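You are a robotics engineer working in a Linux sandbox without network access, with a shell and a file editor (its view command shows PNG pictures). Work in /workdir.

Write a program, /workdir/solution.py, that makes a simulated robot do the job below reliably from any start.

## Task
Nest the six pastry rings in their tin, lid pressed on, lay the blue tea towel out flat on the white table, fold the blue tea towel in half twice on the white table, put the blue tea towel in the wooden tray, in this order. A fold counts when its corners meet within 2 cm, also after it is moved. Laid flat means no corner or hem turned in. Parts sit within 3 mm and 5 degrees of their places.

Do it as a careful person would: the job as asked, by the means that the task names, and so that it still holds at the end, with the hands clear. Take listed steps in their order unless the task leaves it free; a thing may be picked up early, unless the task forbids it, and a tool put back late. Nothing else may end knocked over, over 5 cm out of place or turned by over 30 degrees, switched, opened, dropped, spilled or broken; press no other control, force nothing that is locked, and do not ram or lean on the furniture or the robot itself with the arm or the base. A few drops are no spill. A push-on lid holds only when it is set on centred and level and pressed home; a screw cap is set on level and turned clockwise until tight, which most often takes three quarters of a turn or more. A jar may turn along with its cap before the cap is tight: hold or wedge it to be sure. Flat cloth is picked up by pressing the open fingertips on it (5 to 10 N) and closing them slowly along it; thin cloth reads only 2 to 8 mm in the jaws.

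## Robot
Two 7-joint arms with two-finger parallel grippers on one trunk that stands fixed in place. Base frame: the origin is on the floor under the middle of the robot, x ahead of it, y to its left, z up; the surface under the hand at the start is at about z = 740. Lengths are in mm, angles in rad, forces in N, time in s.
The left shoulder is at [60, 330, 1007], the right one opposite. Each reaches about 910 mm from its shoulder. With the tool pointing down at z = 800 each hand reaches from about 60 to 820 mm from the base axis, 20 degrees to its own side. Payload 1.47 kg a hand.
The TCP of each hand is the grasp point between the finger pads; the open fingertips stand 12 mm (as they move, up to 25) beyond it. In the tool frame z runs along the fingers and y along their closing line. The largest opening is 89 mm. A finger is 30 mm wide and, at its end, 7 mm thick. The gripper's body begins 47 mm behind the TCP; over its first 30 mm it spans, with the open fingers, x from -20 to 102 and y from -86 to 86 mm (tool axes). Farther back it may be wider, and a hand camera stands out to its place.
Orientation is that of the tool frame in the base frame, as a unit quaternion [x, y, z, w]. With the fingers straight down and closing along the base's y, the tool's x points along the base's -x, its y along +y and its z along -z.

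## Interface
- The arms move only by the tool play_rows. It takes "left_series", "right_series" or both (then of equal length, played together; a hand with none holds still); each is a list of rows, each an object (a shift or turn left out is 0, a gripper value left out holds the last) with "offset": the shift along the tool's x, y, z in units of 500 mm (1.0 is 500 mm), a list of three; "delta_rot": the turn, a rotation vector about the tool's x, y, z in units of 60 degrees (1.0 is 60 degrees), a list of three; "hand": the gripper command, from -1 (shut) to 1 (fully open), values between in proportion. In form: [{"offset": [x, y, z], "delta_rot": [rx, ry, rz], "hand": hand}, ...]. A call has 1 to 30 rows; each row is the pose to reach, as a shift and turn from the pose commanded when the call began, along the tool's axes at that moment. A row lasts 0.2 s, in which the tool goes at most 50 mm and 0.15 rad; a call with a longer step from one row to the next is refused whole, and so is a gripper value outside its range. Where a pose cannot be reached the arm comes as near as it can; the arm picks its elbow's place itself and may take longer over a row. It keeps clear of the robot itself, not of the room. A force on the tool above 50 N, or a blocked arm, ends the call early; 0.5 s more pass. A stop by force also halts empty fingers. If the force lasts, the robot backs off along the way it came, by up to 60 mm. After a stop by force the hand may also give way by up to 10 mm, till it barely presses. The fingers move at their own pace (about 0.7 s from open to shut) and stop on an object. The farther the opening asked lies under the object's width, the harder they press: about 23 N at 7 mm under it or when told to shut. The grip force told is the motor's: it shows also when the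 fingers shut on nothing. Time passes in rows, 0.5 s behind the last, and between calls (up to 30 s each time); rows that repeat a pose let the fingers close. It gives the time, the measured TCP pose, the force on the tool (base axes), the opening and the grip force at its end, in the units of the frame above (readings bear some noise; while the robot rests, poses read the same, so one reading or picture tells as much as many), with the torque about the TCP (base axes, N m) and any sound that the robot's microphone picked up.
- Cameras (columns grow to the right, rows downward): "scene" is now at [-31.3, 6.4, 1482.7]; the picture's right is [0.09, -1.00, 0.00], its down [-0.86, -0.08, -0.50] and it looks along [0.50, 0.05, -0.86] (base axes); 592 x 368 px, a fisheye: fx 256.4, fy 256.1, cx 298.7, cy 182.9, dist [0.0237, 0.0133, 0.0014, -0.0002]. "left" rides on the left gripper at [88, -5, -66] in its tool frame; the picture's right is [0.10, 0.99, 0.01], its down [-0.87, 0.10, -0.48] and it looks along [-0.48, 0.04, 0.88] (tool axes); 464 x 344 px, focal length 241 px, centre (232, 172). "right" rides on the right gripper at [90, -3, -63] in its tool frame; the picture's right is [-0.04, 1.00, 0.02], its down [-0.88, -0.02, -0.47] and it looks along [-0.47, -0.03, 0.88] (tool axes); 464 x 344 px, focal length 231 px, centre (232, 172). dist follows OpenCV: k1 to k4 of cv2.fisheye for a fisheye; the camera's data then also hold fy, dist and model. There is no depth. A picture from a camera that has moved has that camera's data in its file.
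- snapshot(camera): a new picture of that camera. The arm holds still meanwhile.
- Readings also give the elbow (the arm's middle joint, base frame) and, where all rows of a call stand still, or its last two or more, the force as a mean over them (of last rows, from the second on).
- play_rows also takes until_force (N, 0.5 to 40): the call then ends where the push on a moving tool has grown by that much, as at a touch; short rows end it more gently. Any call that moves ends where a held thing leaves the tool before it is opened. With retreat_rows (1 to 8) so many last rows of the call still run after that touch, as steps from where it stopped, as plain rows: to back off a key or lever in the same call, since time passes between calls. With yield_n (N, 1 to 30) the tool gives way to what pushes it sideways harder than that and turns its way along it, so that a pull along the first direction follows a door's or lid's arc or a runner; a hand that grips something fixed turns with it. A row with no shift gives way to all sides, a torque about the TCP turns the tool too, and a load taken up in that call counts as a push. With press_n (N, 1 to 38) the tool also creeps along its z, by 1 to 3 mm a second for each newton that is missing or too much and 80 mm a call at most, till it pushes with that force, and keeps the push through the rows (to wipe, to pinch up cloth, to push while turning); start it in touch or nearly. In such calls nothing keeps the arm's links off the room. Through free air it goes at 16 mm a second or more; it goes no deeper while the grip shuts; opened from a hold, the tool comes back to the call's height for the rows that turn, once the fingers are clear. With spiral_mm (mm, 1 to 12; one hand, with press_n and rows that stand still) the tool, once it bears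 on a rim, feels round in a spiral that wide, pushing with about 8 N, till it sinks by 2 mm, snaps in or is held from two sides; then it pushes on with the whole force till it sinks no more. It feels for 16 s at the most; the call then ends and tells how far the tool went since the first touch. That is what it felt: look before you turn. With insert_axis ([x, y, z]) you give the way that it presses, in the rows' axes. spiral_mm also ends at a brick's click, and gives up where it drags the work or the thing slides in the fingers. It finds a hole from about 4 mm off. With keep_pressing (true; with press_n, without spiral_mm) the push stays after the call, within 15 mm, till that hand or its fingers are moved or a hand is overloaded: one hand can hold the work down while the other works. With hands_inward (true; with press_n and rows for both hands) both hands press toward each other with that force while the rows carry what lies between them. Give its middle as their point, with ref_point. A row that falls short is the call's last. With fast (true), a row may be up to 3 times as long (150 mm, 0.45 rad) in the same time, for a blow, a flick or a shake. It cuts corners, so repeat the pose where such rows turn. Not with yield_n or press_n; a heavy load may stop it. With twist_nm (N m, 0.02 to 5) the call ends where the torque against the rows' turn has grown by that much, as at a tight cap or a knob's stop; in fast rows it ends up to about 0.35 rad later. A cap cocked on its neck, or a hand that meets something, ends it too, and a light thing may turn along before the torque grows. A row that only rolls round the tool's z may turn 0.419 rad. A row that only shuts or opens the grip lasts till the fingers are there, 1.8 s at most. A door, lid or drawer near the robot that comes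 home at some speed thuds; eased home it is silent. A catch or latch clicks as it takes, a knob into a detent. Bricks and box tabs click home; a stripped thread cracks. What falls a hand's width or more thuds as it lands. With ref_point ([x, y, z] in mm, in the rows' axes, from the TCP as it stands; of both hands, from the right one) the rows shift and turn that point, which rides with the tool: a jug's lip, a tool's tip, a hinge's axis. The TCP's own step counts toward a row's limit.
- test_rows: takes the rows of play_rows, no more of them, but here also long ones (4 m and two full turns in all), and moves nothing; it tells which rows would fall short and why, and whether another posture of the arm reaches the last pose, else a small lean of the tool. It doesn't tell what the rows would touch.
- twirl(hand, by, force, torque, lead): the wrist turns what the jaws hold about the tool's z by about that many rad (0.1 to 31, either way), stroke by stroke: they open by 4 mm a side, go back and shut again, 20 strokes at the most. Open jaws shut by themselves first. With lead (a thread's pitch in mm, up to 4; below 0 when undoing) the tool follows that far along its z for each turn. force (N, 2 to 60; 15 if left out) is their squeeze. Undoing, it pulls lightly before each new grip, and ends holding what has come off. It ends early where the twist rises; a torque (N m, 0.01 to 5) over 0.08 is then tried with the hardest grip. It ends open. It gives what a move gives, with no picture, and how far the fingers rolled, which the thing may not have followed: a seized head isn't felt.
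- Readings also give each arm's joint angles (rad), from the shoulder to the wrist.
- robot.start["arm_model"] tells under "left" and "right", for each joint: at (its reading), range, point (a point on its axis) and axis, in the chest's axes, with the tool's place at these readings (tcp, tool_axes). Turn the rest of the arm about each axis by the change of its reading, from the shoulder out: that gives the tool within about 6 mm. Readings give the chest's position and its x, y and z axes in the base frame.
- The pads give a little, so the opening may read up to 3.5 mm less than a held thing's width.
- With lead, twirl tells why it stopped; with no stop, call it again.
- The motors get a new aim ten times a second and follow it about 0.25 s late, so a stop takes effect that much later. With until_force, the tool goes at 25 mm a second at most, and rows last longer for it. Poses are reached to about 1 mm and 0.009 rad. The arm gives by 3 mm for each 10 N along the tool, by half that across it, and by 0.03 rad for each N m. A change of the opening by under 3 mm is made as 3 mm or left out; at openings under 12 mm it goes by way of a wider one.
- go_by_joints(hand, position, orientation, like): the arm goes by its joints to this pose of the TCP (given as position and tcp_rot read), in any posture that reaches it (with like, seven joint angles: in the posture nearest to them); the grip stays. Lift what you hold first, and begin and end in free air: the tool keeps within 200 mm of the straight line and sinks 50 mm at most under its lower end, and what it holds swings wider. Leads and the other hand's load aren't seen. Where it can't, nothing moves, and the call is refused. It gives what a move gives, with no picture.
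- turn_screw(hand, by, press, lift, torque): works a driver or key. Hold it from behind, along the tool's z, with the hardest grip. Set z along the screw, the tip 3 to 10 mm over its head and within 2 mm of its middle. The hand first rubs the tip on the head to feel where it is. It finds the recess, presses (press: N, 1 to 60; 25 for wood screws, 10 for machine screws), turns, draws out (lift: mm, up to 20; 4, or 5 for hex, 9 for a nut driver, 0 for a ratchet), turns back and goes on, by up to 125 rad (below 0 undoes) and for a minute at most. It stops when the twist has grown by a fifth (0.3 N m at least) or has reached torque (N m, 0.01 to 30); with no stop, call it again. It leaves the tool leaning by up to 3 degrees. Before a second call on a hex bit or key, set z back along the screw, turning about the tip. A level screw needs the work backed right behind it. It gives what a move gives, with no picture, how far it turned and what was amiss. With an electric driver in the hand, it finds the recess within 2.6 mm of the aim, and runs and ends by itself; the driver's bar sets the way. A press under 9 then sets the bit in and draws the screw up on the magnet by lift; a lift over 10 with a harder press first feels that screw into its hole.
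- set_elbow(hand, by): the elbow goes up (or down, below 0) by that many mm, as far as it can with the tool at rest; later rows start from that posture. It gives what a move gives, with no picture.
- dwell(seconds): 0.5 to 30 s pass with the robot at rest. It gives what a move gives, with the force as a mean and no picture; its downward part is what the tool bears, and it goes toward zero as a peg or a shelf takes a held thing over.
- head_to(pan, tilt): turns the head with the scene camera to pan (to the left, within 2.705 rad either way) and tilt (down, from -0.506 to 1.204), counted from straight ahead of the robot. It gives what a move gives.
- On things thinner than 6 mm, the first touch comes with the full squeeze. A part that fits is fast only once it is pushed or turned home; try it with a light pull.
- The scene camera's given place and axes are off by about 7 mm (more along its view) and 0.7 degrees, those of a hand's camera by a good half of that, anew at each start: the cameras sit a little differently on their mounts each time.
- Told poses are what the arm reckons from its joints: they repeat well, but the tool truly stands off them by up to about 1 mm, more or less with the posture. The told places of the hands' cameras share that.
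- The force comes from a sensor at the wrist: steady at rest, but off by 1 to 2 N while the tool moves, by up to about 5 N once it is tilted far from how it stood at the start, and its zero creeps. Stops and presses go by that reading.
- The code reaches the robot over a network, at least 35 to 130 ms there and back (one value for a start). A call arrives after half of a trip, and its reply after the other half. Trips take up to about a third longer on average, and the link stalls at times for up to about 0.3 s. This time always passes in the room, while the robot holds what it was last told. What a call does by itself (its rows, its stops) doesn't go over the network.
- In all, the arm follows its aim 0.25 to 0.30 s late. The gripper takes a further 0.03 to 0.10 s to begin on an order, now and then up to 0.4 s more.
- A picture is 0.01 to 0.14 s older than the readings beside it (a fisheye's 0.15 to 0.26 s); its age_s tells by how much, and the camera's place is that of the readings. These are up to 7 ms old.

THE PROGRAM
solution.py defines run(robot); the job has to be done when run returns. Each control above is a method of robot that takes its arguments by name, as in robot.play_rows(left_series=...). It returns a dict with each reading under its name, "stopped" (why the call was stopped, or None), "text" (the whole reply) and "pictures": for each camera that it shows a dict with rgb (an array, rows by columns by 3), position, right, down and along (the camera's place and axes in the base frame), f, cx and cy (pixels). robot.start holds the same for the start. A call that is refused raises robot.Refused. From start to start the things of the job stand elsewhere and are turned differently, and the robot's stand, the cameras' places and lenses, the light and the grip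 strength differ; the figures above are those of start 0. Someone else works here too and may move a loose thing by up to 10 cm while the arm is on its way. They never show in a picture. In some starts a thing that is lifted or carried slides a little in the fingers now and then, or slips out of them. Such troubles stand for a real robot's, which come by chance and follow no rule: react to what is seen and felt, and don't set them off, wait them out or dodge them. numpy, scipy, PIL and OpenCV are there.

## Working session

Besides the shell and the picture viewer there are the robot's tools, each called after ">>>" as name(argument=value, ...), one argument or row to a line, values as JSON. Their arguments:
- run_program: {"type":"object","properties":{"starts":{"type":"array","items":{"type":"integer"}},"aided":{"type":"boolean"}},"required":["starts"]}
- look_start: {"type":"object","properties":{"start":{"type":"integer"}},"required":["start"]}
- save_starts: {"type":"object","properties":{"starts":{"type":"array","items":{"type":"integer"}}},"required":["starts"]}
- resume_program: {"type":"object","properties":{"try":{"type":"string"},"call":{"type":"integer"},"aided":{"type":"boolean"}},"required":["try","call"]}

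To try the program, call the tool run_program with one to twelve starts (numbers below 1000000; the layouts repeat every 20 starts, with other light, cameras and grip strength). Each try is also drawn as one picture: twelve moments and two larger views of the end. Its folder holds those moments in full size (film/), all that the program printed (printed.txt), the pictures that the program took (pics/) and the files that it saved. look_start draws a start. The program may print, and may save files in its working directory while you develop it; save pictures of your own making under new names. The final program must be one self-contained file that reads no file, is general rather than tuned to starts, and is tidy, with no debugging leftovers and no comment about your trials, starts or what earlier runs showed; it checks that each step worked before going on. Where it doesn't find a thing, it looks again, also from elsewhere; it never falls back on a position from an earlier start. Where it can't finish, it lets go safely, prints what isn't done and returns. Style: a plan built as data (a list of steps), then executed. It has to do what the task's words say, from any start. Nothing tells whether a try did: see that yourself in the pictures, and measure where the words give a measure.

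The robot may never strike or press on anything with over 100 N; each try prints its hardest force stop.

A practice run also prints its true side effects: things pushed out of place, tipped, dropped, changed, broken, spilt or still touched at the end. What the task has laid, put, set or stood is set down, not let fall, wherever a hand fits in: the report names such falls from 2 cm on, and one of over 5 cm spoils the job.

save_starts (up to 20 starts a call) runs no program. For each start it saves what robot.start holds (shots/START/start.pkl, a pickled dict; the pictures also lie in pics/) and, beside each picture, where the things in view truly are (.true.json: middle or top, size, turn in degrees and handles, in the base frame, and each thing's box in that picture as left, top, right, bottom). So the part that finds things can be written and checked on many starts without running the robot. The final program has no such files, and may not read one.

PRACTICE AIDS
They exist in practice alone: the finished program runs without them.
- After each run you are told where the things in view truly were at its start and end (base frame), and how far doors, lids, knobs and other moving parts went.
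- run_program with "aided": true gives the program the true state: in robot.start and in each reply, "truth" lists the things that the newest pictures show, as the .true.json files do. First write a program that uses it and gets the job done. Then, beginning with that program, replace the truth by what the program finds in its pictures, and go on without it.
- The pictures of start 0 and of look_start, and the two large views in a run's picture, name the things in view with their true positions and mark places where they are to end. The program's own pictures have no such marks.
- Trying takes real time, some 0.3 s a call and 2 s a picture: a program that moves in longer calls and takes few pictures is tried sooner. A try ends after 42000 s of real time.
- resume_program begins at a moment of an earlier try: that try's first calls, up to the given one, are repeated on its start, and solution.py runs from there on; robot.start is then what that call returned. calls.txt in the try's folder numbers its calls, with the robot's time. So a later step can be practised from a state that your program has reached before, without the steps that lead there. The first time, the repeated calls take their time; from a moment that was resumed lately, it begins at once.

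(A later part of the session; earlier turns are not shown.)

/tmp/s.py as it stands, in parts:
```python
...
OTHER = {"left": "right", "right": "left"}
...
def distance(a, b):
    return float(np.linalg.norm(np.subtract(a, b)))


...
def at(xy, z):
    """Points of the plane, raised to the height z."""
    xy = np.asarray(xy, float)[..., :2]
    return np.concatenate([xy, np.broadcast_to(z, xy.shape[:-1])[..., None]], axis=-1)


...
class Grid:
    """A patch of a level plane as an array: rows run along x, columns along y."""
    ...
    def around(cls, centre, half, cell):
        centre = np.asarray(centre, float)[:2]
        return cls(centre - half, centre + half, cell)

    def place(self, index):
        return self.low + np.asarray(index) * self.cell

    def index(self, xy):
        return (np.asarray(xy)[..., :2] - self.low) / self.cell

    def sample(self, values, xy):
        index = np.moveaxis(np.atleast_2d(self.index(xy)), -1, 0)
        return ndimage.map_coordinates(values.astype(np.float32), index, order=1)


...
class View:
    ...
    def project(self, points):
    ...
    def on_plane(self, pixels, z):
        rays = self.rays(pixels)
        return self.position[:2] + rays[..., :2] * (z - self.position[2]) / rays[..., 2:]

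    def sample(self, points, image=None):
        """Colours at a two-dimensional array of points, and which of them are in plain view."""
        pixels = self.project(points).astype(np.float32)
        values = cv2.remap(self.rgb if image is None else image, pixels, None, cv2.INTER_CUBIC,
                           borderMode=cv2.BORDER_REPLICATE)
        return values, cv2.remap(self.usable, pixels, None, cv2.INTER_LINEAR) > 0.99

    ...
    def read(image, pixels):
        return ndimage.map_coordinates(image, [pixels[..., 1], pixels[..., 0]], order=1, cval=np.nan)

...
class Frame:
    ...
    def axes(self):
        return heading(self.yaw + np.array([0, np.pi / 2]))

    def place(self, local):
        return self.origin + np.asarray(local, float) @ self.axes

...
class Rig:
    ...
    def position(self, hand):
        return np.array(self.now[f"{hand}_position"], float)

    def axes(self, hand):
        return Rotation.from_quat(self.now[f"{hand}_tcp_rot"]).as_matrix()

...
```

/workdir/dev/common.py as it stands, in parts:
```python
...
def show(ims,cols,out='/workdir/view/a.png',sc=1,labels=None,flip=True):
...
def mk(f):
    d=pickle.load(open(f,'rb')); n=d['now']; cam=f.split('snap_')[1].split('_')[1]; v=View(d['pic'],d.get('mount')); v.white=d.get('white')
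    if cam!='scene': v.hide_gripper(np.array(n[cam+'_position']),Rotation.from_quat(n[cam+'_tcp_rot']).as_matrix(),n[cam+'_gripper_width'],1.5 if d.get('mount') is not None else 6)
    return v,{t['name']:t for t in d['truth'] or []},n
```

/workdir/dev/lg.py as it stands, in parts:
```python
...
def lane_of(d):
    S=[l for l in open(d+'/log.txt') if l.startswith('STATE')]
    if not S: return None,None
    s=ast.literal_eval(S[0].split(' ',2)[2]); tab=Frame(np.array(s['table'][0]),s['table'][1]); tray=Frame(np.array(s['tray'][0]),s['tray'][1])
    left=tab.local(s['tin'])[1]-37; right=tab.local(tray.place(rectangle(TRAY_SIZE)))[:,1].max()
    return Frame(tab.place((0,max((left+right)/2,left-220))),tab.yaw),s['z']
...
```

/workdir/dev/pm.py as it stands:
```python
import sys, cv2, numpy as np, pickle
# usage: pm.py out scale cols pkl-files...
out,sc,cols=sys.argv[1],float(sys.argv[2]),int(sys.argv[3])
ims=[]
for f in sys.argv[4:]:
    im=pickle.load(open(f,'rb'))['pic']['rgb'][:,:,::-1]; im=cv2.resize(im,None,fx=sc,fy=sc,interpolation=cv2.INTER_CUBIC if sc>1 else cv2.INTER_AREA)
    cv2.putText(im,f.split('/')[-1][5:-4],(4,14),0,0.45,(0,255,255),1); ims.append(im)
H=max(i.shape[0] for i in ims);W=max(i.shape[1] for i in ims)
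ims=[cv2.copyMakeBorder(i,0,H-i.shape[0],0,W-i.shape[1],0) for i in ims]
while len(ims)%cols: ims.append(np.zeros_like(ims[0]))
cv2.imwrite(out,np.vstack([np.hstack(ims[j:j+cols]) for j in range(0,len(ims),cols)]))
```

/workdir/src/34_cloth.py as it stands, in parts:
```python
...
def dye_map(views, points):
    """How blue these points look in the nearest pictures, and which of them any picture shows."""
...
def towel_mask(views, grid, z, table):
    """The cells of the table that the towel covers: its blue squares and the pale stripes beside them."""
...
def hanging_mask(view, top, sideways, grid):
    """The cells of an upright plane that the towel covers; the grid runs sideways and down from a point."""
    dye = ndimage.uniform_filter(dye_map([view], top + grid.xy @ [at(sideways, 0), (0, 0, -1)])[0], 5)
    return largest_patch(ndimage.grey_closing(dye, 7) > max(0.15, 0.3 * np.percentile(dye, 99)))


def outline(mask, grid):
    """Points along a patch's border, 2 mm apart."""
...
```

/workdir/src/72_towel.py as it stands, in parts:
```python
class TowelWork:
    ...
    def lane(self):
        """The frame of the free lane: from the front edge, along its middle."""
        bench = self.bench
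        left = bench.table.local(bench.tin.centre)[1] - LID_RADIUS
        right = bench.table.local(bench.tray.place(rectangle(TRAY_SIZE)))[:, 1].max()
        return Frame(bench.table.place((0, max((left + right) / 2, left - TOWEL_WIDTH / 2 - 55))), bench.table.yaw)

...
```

```bash
cd /workdir && python3 dev/lg.py runs/065_start{30,31,41,43,47} | cut -c1-170; grep -n "force" runs/065_start{32,41}/log.txt | grep -v until_force | cut -c1-250
```

```text
== runs/065_start30
s44 STEP lay the towel out flat call 176 min 6
s47 scoop {L:(226,16 to-53 a1.77)},0,52) (4,88.70)
s50 scoop {R:(154,-80 to85 a2.01)},2,52) (4,3.20)
s50 stretch 291) -> 291.28 (4,3.20)
s52 scoop {R:(233,-153 to31 a2.09)},0,52) (88.70,4.30)
s55 scoop {L:(214,41 to-136 a1.16)},2,52) (2.30,4)
s55 stretch 300) -> 286.85 (2.30,4.30)
s57 scoop {R:(286,-154 to26 a1.85)},0,52) (88.70,5.20)
s60 scoop {L:(159,70 to-106 a1.23)},2,52) (2.90,5.20)
s60 stretch 294) -> 292.91 (2.90,5.20)
s62 scoop {R:(297,-144 to-1 a2.94)},0,52) (88.70,4)
s64 STUCK the towel's lowest corner did not come to lie in the open
== runs/065_start31
s39 STEP lay the towel out flat call 131 min 4
s42 scoop {R:(151,-163 to28 a1.40)},0,52) (88.80,3.20)
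s45 scoop {L:(98,80 to-109 a0.70)},2,52) (2.80,3.20)
s45 stretch 480) -> 439.57 (3.20,3.20)
s47 scoop {L:(173,118 to-18 a1.60)},0,52) (2.40,88.80)
s50 scoop {R:(109,-55 to115 a1.59)},2,52) (2.40,2)
s50 stretch 480) -> 480.19 (2.40,2)
s51 STUCK no short edge of the towel showed
s51 STEP lay the towel out flat call 195 min 17
s54 scoop {R:(39,-45 to11 a1.66)},0,52) (88.80,3.20)
s56 STUCK the towel's lowest corner did not come to lie in the open
s56 STEP lay the towel out flat call 214 min 22
s59 scoop {L:(116,60 to-7 a1)},0,52) (5.20,88.80)
s62 scoop {R:(81,-64 to81 a1.10)},2,52) (5.20,3.20)
s62 stretch 414) -> 395.17 (5.20,3.20)
s64 scoop {R:(173,-89 to14 a1.52)},0,52) (88.80,2)
s67 scoop {L:(231,113 to-105 a0.81)},2,52) (2,2)
s67 stretch 480) -> 479.12 (2,2)
s69 scoop {L:(171,-137 to20 a1.24)},1,52) (1.60,2)
s69 stretch 265) -> 252.93 (1.60,2)
s71 hanging_width (.) -> 248.71 
s71 stretch 265) -> 264.09 (1.60,2)
s73 hanging_width (.) -> 306.29 
s75 scoop {L:(307,165 to-132 a1.71),R:(300,-158 to139 a1.68)},1,44) (2,2.40)
s75 take_corners .),1) -> True T 273,142,31 271,-130,40 161,-157,28 140,153,28 open 0.52
s75 stretch 300) -> 269.78 (2,2.40)
s78 T lay_flat 495,164,10 492,-150,22 40,-177,1 31,150,6 open 0.98 top 755.0 sides [314,453,327,463]
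s80 fit_sheet 38,-176 500,-157 503,169 12,160 sides[461,325,490,335] flaw10.9) T 495,164,10 492,-150,22 40,-177,1 31,150,6 open 0.98
s80 press {L:(12,159 to-38 a1.57),R:(499,-156 to140 a1.57)}) (0,0)
s80 press {L:(502,169 to-130 a1.57),R:(38,-175 to53 a1.57)}) (0,0)
s82 fit_sheet 49,-167 515,-146 511,184 25,163 sides[465,330,487,331] flaw8.6) T 510,183,6 513,-142,19 49,-173,1 41,156,6 open 0.99
s82 square_up (.) T 510,183,6 513,-142,19 49,-173,1 41,156,6 open 0.99
s84 fit_sheet 50,-168 515,-146 511,184 24,163 sides[465,329,487,332] flaw8.4) T 510,183,6 513,-142,19 49,-173,1 41,156,6 open 0.99
s84 STUCK the towel does not lie flat
== runs/065_start41
s39 STEP lay the towel out flat call 131 min 4
s42 scoop {R:(153,-84 to11 a1.27)},0,52) (88.80,10.70)
s45 scoop {L:(140,84 to-115 a1.53)},2,52) (1.10,10.70)
s45 stretch 480) -> 480.70 (1.10,10.70)
s47 scoop {L:(134,84 to-26 a1.62)},0,52) (2.20,88.80)
s50 scoop {R:(144,-66 to78 a1.30)},2,52) (2.20,2.20)
s50 stretch 480) -> 479.99 (2.20,2.20)
s51 STUCK no short edge of the towel showed
s51 STEP lay the towel out flat call 192 min 15
s54 scoop {L:(50,-6 to-5 a1.33)},0,52) (2.20,88.80)
s57 scoop {R:(134,-122 to64 a1.36)},2,52) (2.20,2.20)
s57 stretch 423) -> 420.65 (2.20,2.20)
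s59 scoop {L:(190,231 to-52 a1.45)},0,52) (3,88.80)
s62 scoop {R:(166,-149 to101 a1.40)},2,52) (3,3)
s62 stretch 444) -> 444.53 (3,3)
s64 scoop {L:(233,70 to-11 a2.18)},0,52) (3.70,88.80)
s67 scoop {R:(163,-47 to92 a1.34)},2,52) (3.30,1.90)
s67 stretch 468) -> 467.92 (3.30,1.90)
s69 scoop {R:(169,-91 to6 a1.63)},0,52) (88.80,1.90)
s72 scoop {L:(143,73 to-93 a1.90)},2,52) (3,1.90)
s72 stretch 480) -> 479.88 (3,1.90)
s73 STUCK no short edge of the towel showed
== runs/065_start43
s41 STEP lay the towel out flat call 158 min 6
s44 STUCK the towel is not in the grip
s44 STEP lay the towel out flat call 169 min 6
s47 scoop {R:(232,-145 to101 a1.44)},0,52) (88.40,10)
s50 scoop {L:(149,90 to-103 a1.76)},2,52) (2.40,2.80)
s50 stretch 453) -> 423.99 (2.40,2.80)
s52 scoop {R:(288,-200 to76 a2.90)},0,52) (88.80,13.20)
s55 scoop {L:(207,72 to-123 a1.33)},2,52) (3.20,13.20)
s55 stretch 393) -> 379.23 (3.20,13.20)
s57 scoop {R:(300,-187 to37 a2.12)},0,52) (88.80,4)
s60 scoop {L:(170,85 to-126 a1.47)},2,52) (2.40,4)
s60 stretch 441) -> 422.98 (2.40,4)
s62 scoop {R:(248,-142 to21 a1.99)},0,52) (88.80,3.20)
s65 scoop {L:(130,91 to-80 a0.64)},2,52) (12.40,2.80)
s65 stretch 357) -> 356.56 (12.40,2.80)
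s67 scoop {L:(291,122 to-10 a2.26)},0,52) (3.20,88.40)
s70 scoop {R:(67,-53 to50 a1.35)},2,52) (3.20,3.60)
s70 stretch 444) -> 435.51 (3.20,3.60)
s70 STUCK no corner of the towel was found
== runs/065_start47
s39 STEP lay the towel out flat call 131 min 4
s42 STUCK the fingers closed on something other than the towel
s42 STEP lay the towel out flat call 141 min 5
s45 scoop {R:(166,-148 to23 a1.67)},0,52) (88.40,2)
s48 scoop {L:(95,80 to-64 a1.86)},2,52) (2.30,2)
s48 stretch 468) -> 425.71 (2.30,2)
s49 STUCK no short edge of the towel showed
s49 STEP lay the towel out flat call 174 min 11
s52 scoop {L:(109,34 to-12 a2.48)},0,52) (3.50,88.70)
s55 scoop {R:(147,-77 to90 a1.24)},2,52) (3.20,1.20)
s55 stretch 288) -> 287.30 (3.20,1.20)
s57 scoop {R:(303,-143 to47 a2.56)},0,52) (88.70,3.50)
s60 scoop {L:(132,76 to-124 a1.78)},2,52) (2.90,3.20)
s60 stretch 480) -> 461.21 (2.90,3.20)
s62 scoop {L:(158,102 to-11 a1.56)},0,52) (2,88.70)
s65 scoop {R:(172,-67 to144 a1.43)},2,52) (2,2.90)
s65 stretch 480) -> 480.63 (2,2.90)
s66 STUCK no short edge of the towel showed
```

```bash
cd /workdir && cat dev/tv.py; python3 dev/pm.py view/a.png 1 3 runs/065_start32/snap_055* runs/065_start31/snap_051* runs/065_start41/snap_051* runs/065_start41/snap_073* runs/065_start47/snap_049* runs/065_start47/snap_066* runs/065_start32/snap_062* runs/065_start45/snap_057* runs/065_start35/snap_057*; grep -n -i "stop" runs/065_start{32,41}/calls.txt | grep -v -i "until" | head
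```

```text
# tv.py half cell cols run:snap ... : top views about the spot the hand pinched next (from the log), with the jaws' path
exec(open('/workdir/dev/lg.py').read().replace("__name__=='__main__'","0"))
half,cell,cols=map(float,sys.argv[1:4]); ims=[]; labs=[]
for a in sys.argv[4:]:
    r,n=a.split(':'); d=glob.glob('/workdir/runs/'+r.replace('_','_start'))[0]; lane,z=lane_of(d); f=glob.glob(d+'/snap_%03d_*'%int(n))[0]
    v,tr,now=mk(f); L=open(d+'/log.txt').read().split(' snap %d '%int(n))[1].split('\n')
    k=[i for i,l in enumerate(L) if 'press_n' in l]; pts=[eval(re.findall(r"\('[lr]', (\[.*?\])",L[i])[-1]) for i in (k[0]-1,k[0])] if k else []
    c=v.on_plane(np.array([v.picture['cx'],v.picture['cy']]),z) if half>150 or not pts else pts[0][:2]
    if 'scene' in f: c=lane.place((220,0))
    G=Grid.around(c,half,cell); im,seen=v.sample(at(G.xy,z+3)); im=np.clip(im*190/np.percentile(im,90)*seen[...,None],0,255).astype(np.uint8).copy()
    ix=lambda p:tuple(int(round(x)) for x in G.index(p)[::-1])
    try:
        for p in outline(towel_mask([v],G,z+3,lane),G)[::2]: cv2.circle(im,ix(p),0,(0,255,0),-1)
    except Stuck: pass
    for p,col in zip(pts,((255,255,0),(255,128,0))): cv2.circle(im,ix(p),3,col,-1)
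    for p in tr.get('blue tea towel',{}).get('own_corners',[]): cv2.circle(im,ix(v.on_plane(v.project(np.array(p)),z+3)),3,(255,0,0),-1)
    ims.append(im); labs.append(a)
show(ims,int(cols),labels=labs)
```

View /workdir/view/a.png

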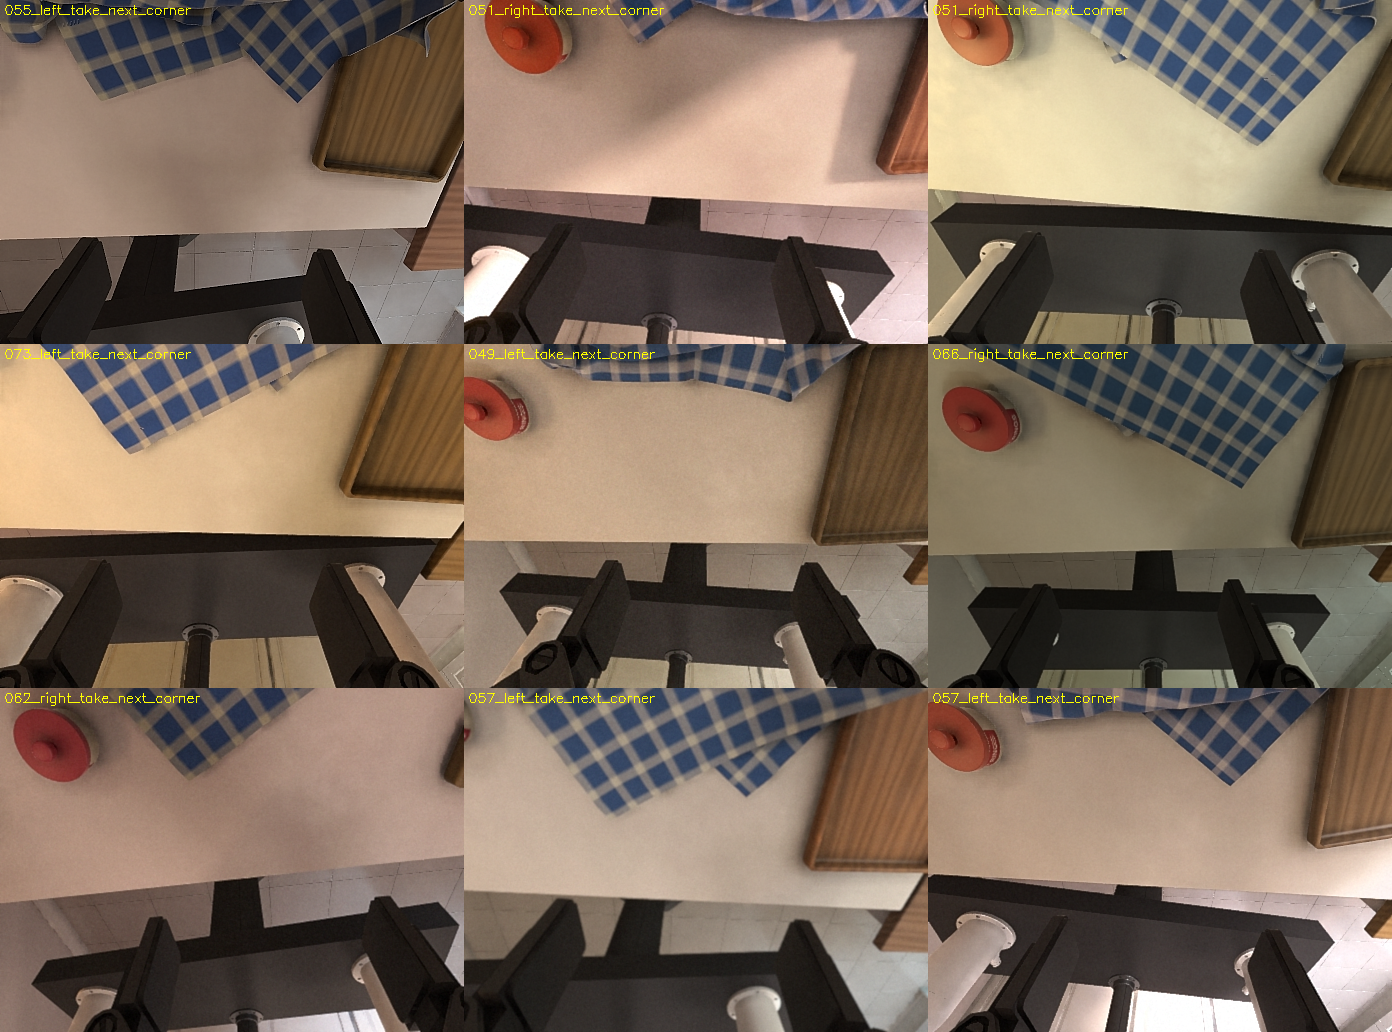

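```bash
cd /workdir && python3 dev/pm.py view/a.png 0.62 5 runs/065_start30/snap_0{46,47,48,49,50,51,52,53,54,55,56,57,58,59,60}* runs/065_start43/snap_0{46,47,48,49,50,51,52,53,54,55,56,57,58,59,60}*
```

```text
(no output)
```

View /workdir/view/a.png

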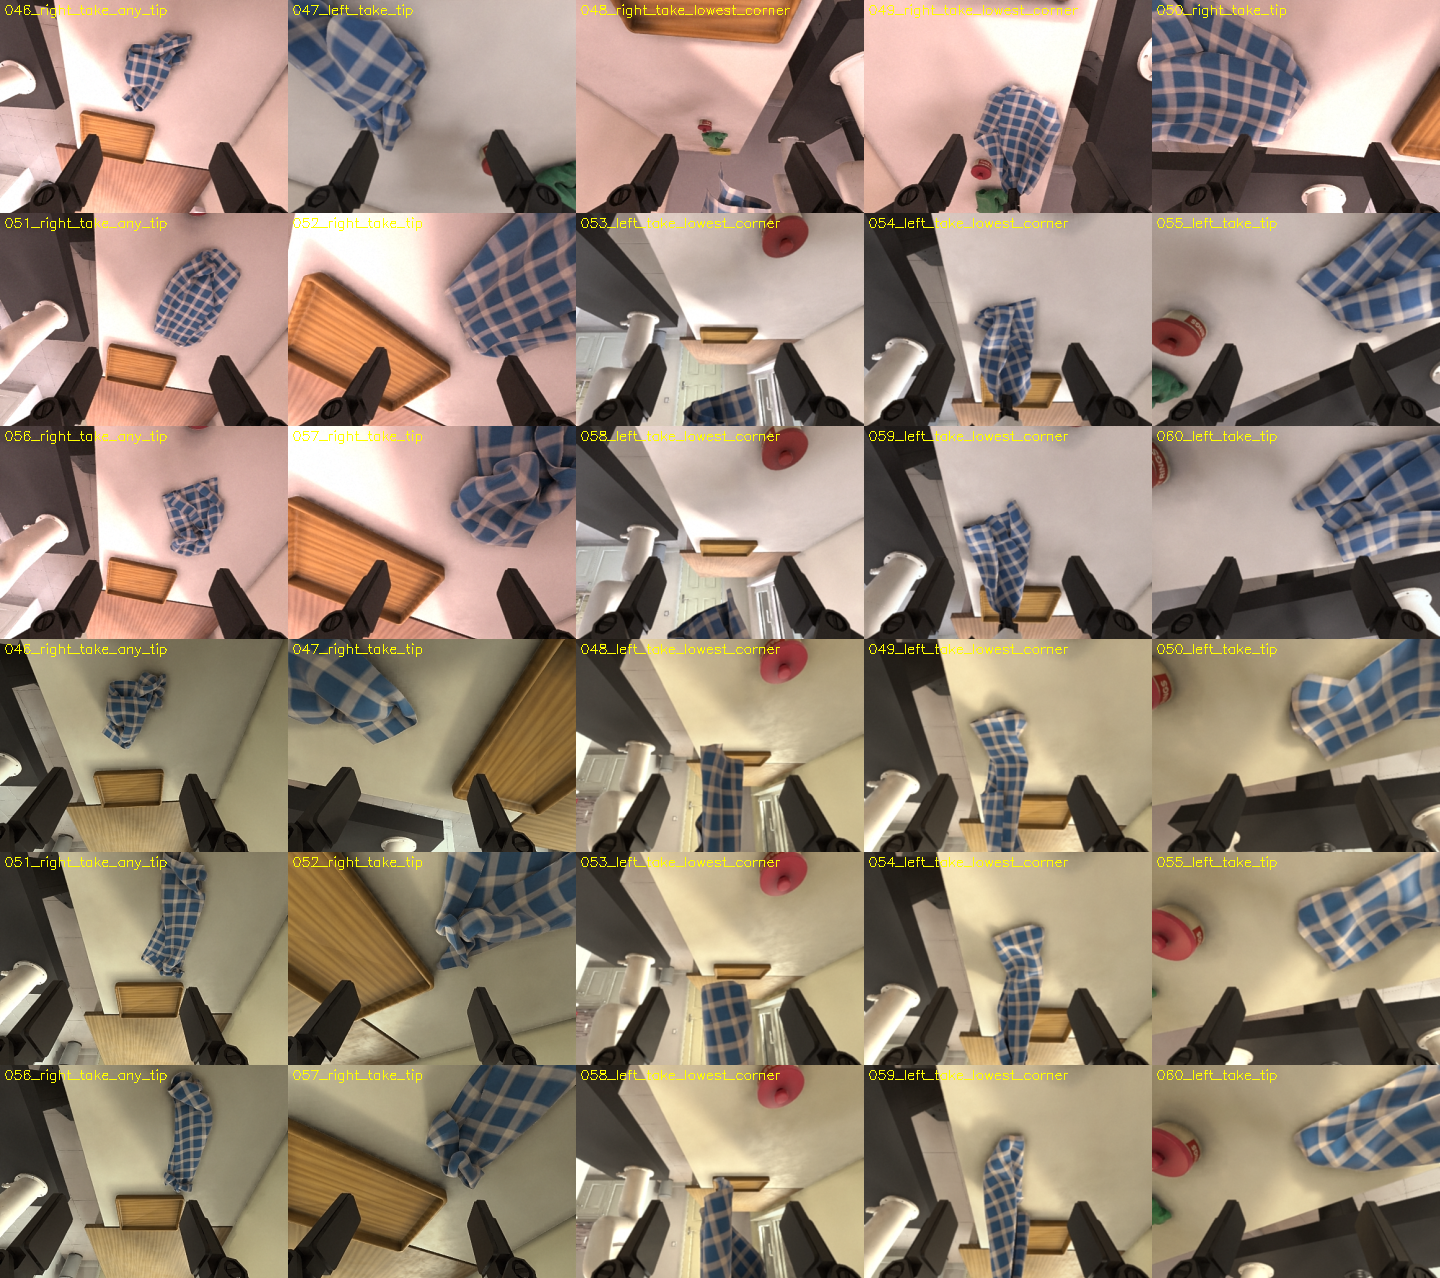

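```bash
cd /workdir && python3 dev/pm.py view/a.png 0.62 5 runs/065_start30/snap_0{63,64}* runs/065_start31/snap_0{53,54,55,56}* runs/065_start35/snap_0{87,88,89,90}* runs/065_start35/snap_0{49,50}* runs/065_start43/snap_044* runs/065_start47/snap_0{41,42}*; for s in 32 41; do grep -n -B1 -A1 "above 50\|50 N\|stopped" runs/065_start$s/log.txt | cut -c1-260 | head -12; done; grep -c . runs/065_start32/calls.txt; sed -n 200,203p runs/065_start32/calls.txt
```

```text
153-< lower_into_tin (., Part([612.8, 134.7] r18 1.10), [613.6, 84.4], [613.3, 84.4], 14.00, 8.00) -> None 
154:  #109 play 1  t=170 real 2.3 ol passed its limit at 50 N (the readings are from after the stop); th   ('l', [613.8, 84.5, 795.0], [0.3, -0.4, 0.5], 44.7)
155-  #110 play 4  t=172 real 2.3    ('l', [612.9, 135.0, 828.2], [0.2, -0.5, 0.4], 44.7)
36-  #32 play 1  t=37 real 0.8    ('l', [283.9, 49.9, 814.2], [0.1, -0.1, 0.3], 0.0)
37:  #33 play 15 {'until_force': 3} t=40 real 2.7 ol passed its limit at 50 N (the readings are from after the stop); th   ('l', [284.9, 50.0, 763.2], [0.1, -0.1, 0.3], 0.0)
38-  #34 play 1  t=40 real 1.1    ('l', [284.1, 50.1, 766.3], [-0.1, 0.3, 0.1], 0.0)
--
125-< lower_into_tin (., Part([485.9, 268.8] r18 0.98), [485.7, 218.6], [485.8, 218.0], 14.00, 8.00) -> None 
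126:  #89 play 1  t=128 real 1.5 ol passed its limit at 50 N (the readings are from after the stop); th   ('l', [486.0, 218.0, 798.4], [0.1, 0.0, 0.1], 38.1)
127-  #90 play 4  t=129 real 1.1    ('l', [485.3, 268.3, 833.8], [0.3, -0.3, 0.2], 40.7)
369
200 328.9 s play_rows
201 330.6 s play_rows
202 331.8 s play_rows
203 333.3 s play_rows
```

View /workdir/view/a.png

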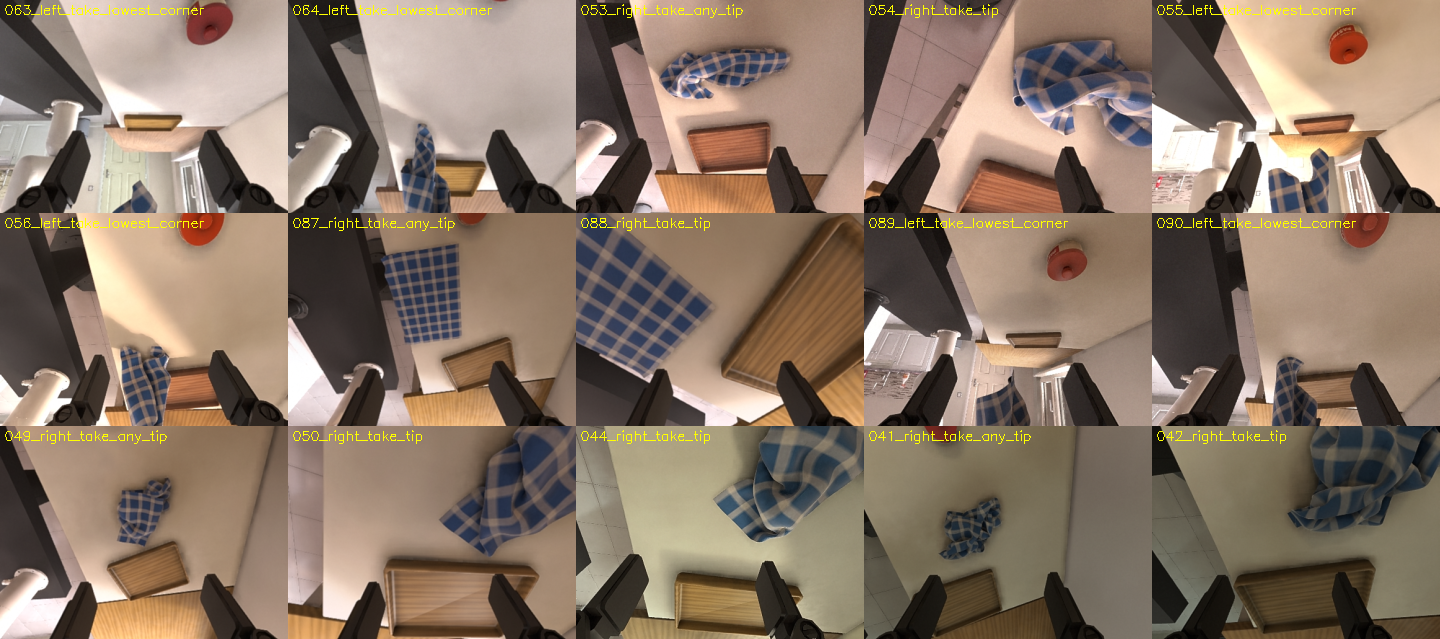

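```bash
cd /workdir && grep -A2 "snap 63 " runs/065_start30/log.txt | cut -c1-150; grep -A2 "snap 55 " runs/065_start31/log.txt| cut -c1-150; grep -A2 "snap 89 " runs/065_start35/log.txt| cut -c1-150; grep -A4 "snap 50 " runs/065_start35/log.txt| cut -c1-150;  grep -A4 "snap 44 " runs/065_start43/log.txt| cut -c1-150; grep -A3 "snap 42 " runs/065_start47/log.txt| cut -c1-150; cat dev/t11.py; cat dev/common.py | head -40
```

```text
  #268 snap 63 left
  #269 play 24  t=502 real 26.2    ('r', [377.7, -440.6, 1026.6], [0.0, 0.1, -0.4], 4.0)
  #270 play 6  t=505 real 11.7    ('l', [422.1, -92.4, 1020.6], [-0.3, 1.0, 0.3], 88.7)
  #206 snap 55 left
  #207 play 23  t=389 real 33.6    ('r', [450.0, -291.5, 1046.2], [-0.1, 0.0, 0.3], 3.2)
  #208 play 6  t=391 real 12.3    ('l', [425.2, 58.4, 1008.6], [-0.8, 0.1, -0.6], 88.8)
  #306 snap 89 left
  #307 play 23  t=510 real 27.4    ('r', [405.6, -236.0, 1099.2], [0.6, -0.5, -0.1], 3.2)
  #308 play 6  t=512 real 9.6    ('l', [371.6, 110.4, 1006.3], [0.4, 0.1, -0.3], 88.8)
  #172 snap 50 right
  #173 play 6  t=249 real 2.7    ('r', [452.5, -167.4, 755.3], [0.1, -0.1, 1.3], 51.5)
  #174 play 15 {'press_n': 7} t=252 real 14.8    ('r', [475.9, -156.6, 757.0], [-1.7, -1.3, 8.3], 0.0)
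  #175 play 1  t=253 real 4.3    ('r', [474.8, -156.2, 776.5], [0.2, -0.2, 0.5], 0.0)
STUCK the towel is not in the grip
  #164 snap 44 right
  #165 play 6  t=264 real 2.5    ('r', [470.1, -167.9, 770.0], [-0.1, 0.0, 0.0], 52.0)
  #166 play 15 {'press_n': 7} t=268 real 14.4    ('r', [496.7, -165.2, 769.9], [-2.6, 0.1, 8.0], 0.0)
  #167 play 1  t=269 real 4.0    ('r', [495.9, -165.9, 788.8], [-0.1, 0.1, -0.5], 0.0)
STUCK the towel is not in the grip
  #137 snap 42 right
  #138 play 6  t=201 real 4.3    ('r', [539.3, -102.8, 771.4], [-0.5, 0.0, 1.2], 51.9)
  #139 play 15 {'press_n': 7} t=205 real 22.8    ('r', [564.3, -104.1, 773.5], [-2.1, 0.5, 7.2], 14.5)
  #140 play 1  t=207 real 16.0    ('r', [563.9, -104.2, 774.0], [-0.3, 0.2, 0.4], 51.9)
exec(open('/workdir/dev/lg.py').read().replace("__name__=='__main__'","0"))
ims=[];labs=[]
for f in sorted(glob.glob('/workdir/runs/%s*/snap*scene_*hang*'%sys.argv[1])):
    d=f.rsplit('/',1)[0]; v,tr,now=mk(f); lane,z=lane_of(d)
    grid=Grid((HANG-230,-230),(HANG-90,230),3.0)
    dye,_=dye_map([v],at(lane.place((180,0)),z)+grid.xy@[(0,0,1),at(lane.axes[1],0)])
    sq=blue_squares(dye,grid); w=grown(sq,12,grid).mean()*460-24
    n=f.split('snap_')[1][:3]
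    G=Grid((0,-230),(520,230),2.0); P=at(lane.place(np.stack([np.full(G.shape,180),G.xy[...,1]],-1)),z+G.xy[...,0])
    im,s=v.sample(P); ims.append(im*190/np.percentile(im,90)); labs.append('%s:%s w%d sp%d'%(d.split('start')[1],n,w,distance(now['left_position'],now['right_position'])))
print(labs); show(ims,8,labels=labs,sc=0.8)
import sys,glob,pickle,json,time
for _f in sorted(glob.glob('/workdir/src/*.py')): exec(compile(open(_f).read(),_f,'exec'))
def shot(i):
    s=pickle.load(open(f'/workdir/shots/{i}/start.pkl','rb')); th={}
    for c in ('scene','left','right'):
        for t in json.load(open(f'/workdir/shots/{i}/pics/000_{c}.true.json'))['things']: th[t['name']]=t
    return s,th
def load(f):
    d=pickle.load(open(f,'rb')); return d['pic'],{t['name']:t for t in d['truth'] or []},d['now']
def show(ims,cols,out='/workdir/view/a.png',sc=1,labels=None,flip=True):
    o=[]
    for k,im in enumerate(ims):
        im=np.clip(im,0,255).astype(np.uint8)
        if im.ndim==2: im=np.dstack([im]*3)
        if flip: im=im[::-1,::-1]
        im=cv2.resize(np.ascontiguousarray(im[:,:,::-1]),None,fx=sc,fy=sc,interpolation=cv2.INTER_AREA if sc<1 else cv2.INTER_CUBIC)
        if labels is not None: cv2.putText(im,str(labels[k]),(4,14),0,0.45,(0,255,255),1)
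        o.append(im)
    H=max(i.shape[0] for i in o);W=max(i.shape[1] for i in o)
    o=[cv2.copyMakeBorder(i,0,H-i.shape[0],0,W-i.shape[1],0) for i in o]
    while len(o)%cols: o.append(np.zeros_like(o[0]))
    cv2.imwrite(out,np.vstack([np.hstack(o[j:j+cols]) for j in range(0,len(o),cols)]))
def alltruth(d):
    t={}
    for f in sorted(glob.glob(d+'/snap*.pkl'))[:13][::-1]: t.update(load(f)[1])
    return t
def mk(f):
    d=pickle.load(open(f,'rb')); n=d['now']; cam=f.split('snap_')[1].split('_')[1]; v=View(d['pic'],d.get('mount')); v.white=d.get('white')
    if cam!='scene': v.hide_gripper(np.array(n[cam+'_position']),Rotation.from_quat(n[cam+'_tcp_rot']).as_matrix(),n[cam+'_gripper_width'],1.5 if d.get('mount') is not None else 6)
    return v,{t['name']:t for t in d['truth'] or []},n
```

```bash
cd /workdir && cat > dev/t20.py <<'E'
exec(open('/workdir/dev/lg.py').read().replace("__name__=='__main__'","0"))
ims=[];labs=[];res=[]
for f in sorted(glob.glob('/workdir/runs/0[56]*/snap*take_lowest_corner*')):
    d=f.rsplit('/',1)[0]; v,tr,now=mk(f); lane,z=lane_of(d)
    hand=f.split('snap_')[1].split('_')[1]; holder=OTHER[hand]
    top=np.array(now[holder+'_position'])+24.3*Rotation.from_quat(now[holder+'_tcp_rot']).as_matrix()[:,2]
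    if lane is None or top[2]-z<580: continue
    plane=Grid((-160,280),(160,560),3.0)
    P=top+plane.xy@[at(lane.axes[0],0),(0,0,-1)]
    dye,seen=dye_map([v],P)
    L=plane.xy[hanging_mask(v,top,lane.axes[0],plane),1].max(initial=300)
    t=tr.get('blue tea towel'); true=top[2]-min(c[2] for c in t['own_corners']) if t else 0
    res.append((d[-11:],f.split('snap_')[1][:3],int(L),int(true)))
    if abs(L-true)>30:
        im,s=v.sample(P); ims.append(np.hstack([im.transpose(1,0,2)*s.T[...,None],np.dstack([dye.T*400]*3)])); labs.append('%d/%d'%(L,true))
print(len(res),' '.join('%d/%d'%r[2:] for r in res)); show(ims,5,labels=labs,sc=1.3,flip=False)
E
python3 dev/t20.py
```

```text
31 316/372 325/329 319/348 469/317 505/479 514/531 505/395 439/454 520/540 514/498 538/541 520/553 559/376 322/325 559/317 538/560 559/513 445/510 469/518 493/500 514/523 478/507 418/431 466/471 382/404 469/447 559/537 493/497 313/314 508/503 544/540
```

View /workdir/view/a.png

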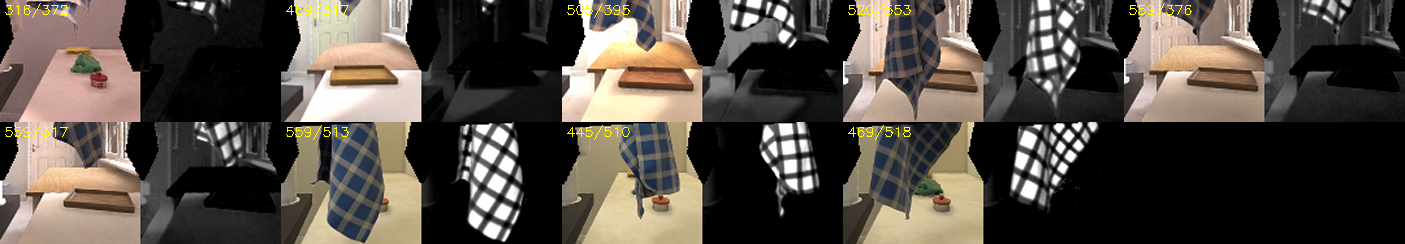

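```bash
cd /workdir && python3 dev/pm.py view/a.png 0.8 4 runs/065_start32/snap_0{85,86,94,95,96}* runs/065_start45/snap_0{75,77,85,90,92}* runs/065_start31/snap_0{83,84}*; grep -A4 "snap 84 " runs/065_start32/log.txt | grep play | cut -c1-200;  grep -A6 "snap 84 " runs/065_start32/log.txt | grep play | tail -2| cut -c1-200; grep -A6 "snap 94 " runs/065_start32/log.txt | grep play | cut -c1-200; grep -A7 "snap 81 " runs/065_start35/log.txt | grep -v '^<' | cut -c1-330
```

```text
  #308 play 6  t=563 real 2.3    ('l', [576.7, -27.7, 766.5], [0.7, -0.2, -0.3], 49.9) ('r', [544.6, -295.2, 766.0], [-0.2, 0.5, 0.5], 49.9)
  #308 play 6  t=563 real 2.3    ('l', [576.7, -27.7, 766.5], [0.7, -0.2, -0.3], 49.9) ('r', [544.6, -295.2, 766.0], [-0.2, 0.5, 0.5], 49.9)
  #309 play 14 {'press_n': 3} t=567 real 19.2    ('l', [454.5, -27.8, 759.2], [2.0, -0.5, 3.7], 49.9) ('r', [429.0, -296.3, 758.6], [1.0, 0.5, 3.5], 49.9)
  #346 play 16  t=649 real 2.9    ('l', [251.3, 481.6, 1077.8], [0.9, -0.8, -0.2], 88.9)
  #347 play 8  t=652 real 2.3    ('r', [524.6, -158.5, 758.5], [0.3, 0.3, 0.6], 80.1)
  #348 play 28 {'press_n': 3} t=658 real 32.6    ('r', [631.4, -261.3, 752.3], [-0.7, 0.7, 3.9], 80.3)
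  #349 play 2  t=659 real 5.0    ('r', [631.1, -261.2, 811.2], [0.1, 0.4, 0.5], 80.1)
  #282 snap 81 right
  #283 play 17  t=459 real 3.0    ('l', [518.2, 4.6, 903.9], [0.0, 0.2, -0.1], 88.8) ('r', [230.3, -21.0, 903.0], [0.0, -0.6, 0.3], 88.8)
  #284 play 6  t=461 real 1.4    ('l', [441.1, 154.9, 852.6], [0.5, 0.5, 0.1], 88.8) ('r', [207.9, 134.4, 852.7], [0.2, -0.8, 0.4], 88.8)
  #285 play 7  t=462 real 1.2  REACH lbow: [-41.0, -98.9, 1165.2]
right hand out of reach, approached as far as the arm can: row 4 (row 4: the arm would meet the other arm; short by 4.0 mm and 0.052 rad)
right joints allow a turn about the tool's z of: [0.0, -3.665]
```

View /workdir/view/a.png

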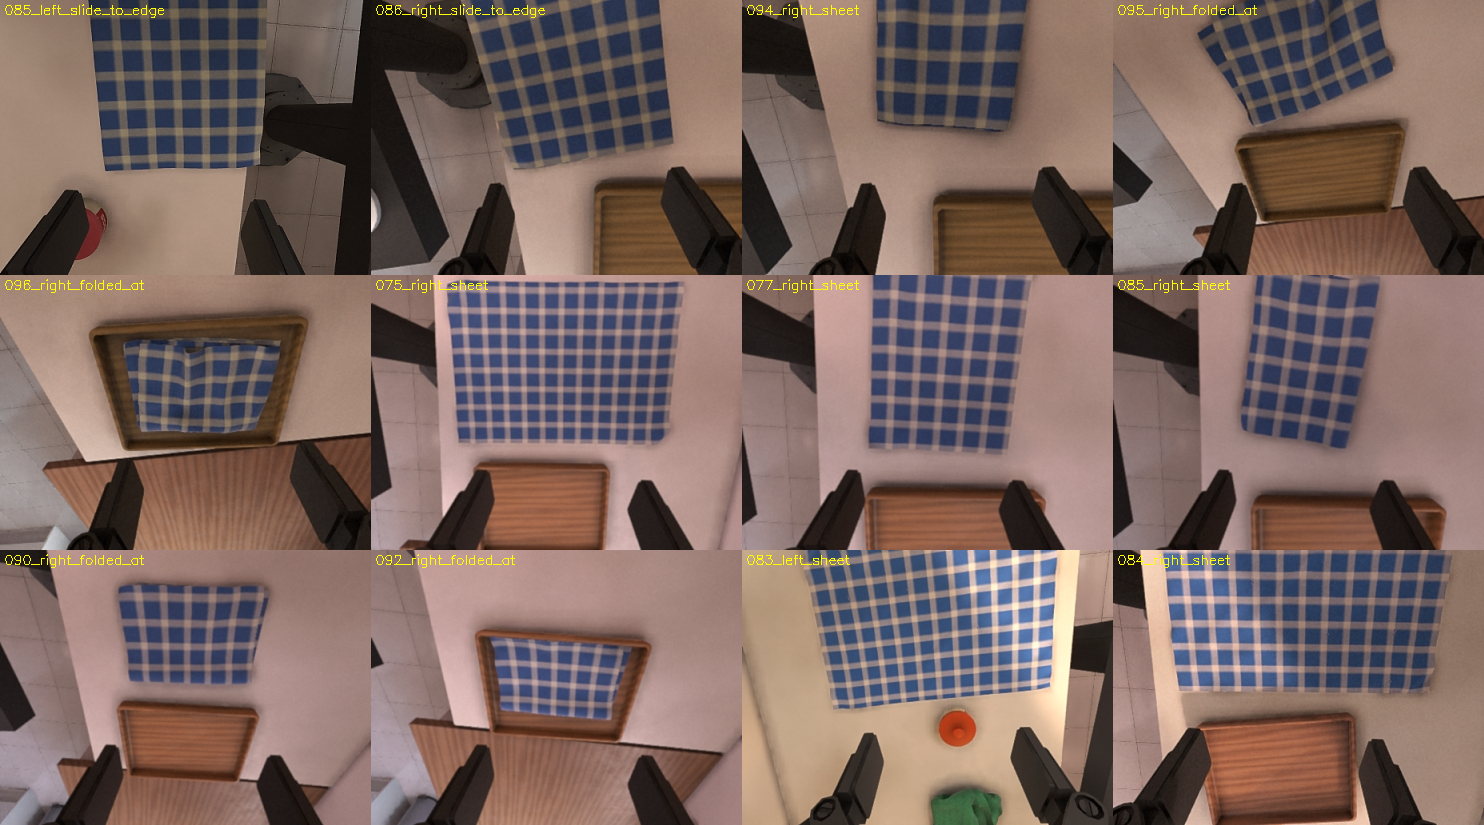

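```bash
cd /workdir && cat > dev/t21.py <<'E'
exec(open('/workdir/dev/lg.py').read().replace("__name__=='__main__'","0"))
ims=[];labs=[]
for a,c in (('065_start31:83',(50,120)),('065_start31:83',(490,-120)),('065_start45:74',(490,-150)),('065_start45:68',(490,-150))):
    r,n=a.split(':'); d='/workdir/runs/'+r; lane,z=lane_of(d); n=int(n)
    V=[mk(glob.glob(d+'/snap_%03d_*'%k)[0]) for k in (n,n+1)]; views=[v[0] for v in V]
    G=Grid.around(lane.place((250,0)),380,1.5); bd=outline(towel_mask(views,G,z+3,lane),G)
    g=Grid.around(lane.place(c),80,0.5); v=min(views,key=lambda v:distance(v.position[:2],lane.place(c)) if v.sample(at(g.xy,z+3))[1].mean()>0.7 else 1e9)
    im=np.clip(v.sample(at(g.xy,z+3))[0],0,255).astype(np.uint8).copy(); dye=dye_map(views,at(g.xy,z+3))[0]
    ix=lambda p:tuple(int(round(x)) for x in g.index(p)[::-1])
    for p in bd: cv2.circle(im,ix(p),0,(0,255,0),-1)
    for p in V[0][1]['blue tea towel']['own_corners']: cv2.circle(im,ix(v.on_plane(v.project(np.array(p)),z+3)),2,(255,0,0),-1)
    ims+= [im,dye*600+60]
show(ims,4)
E
python3 dev/t21.py
```

```text
(no output)
```

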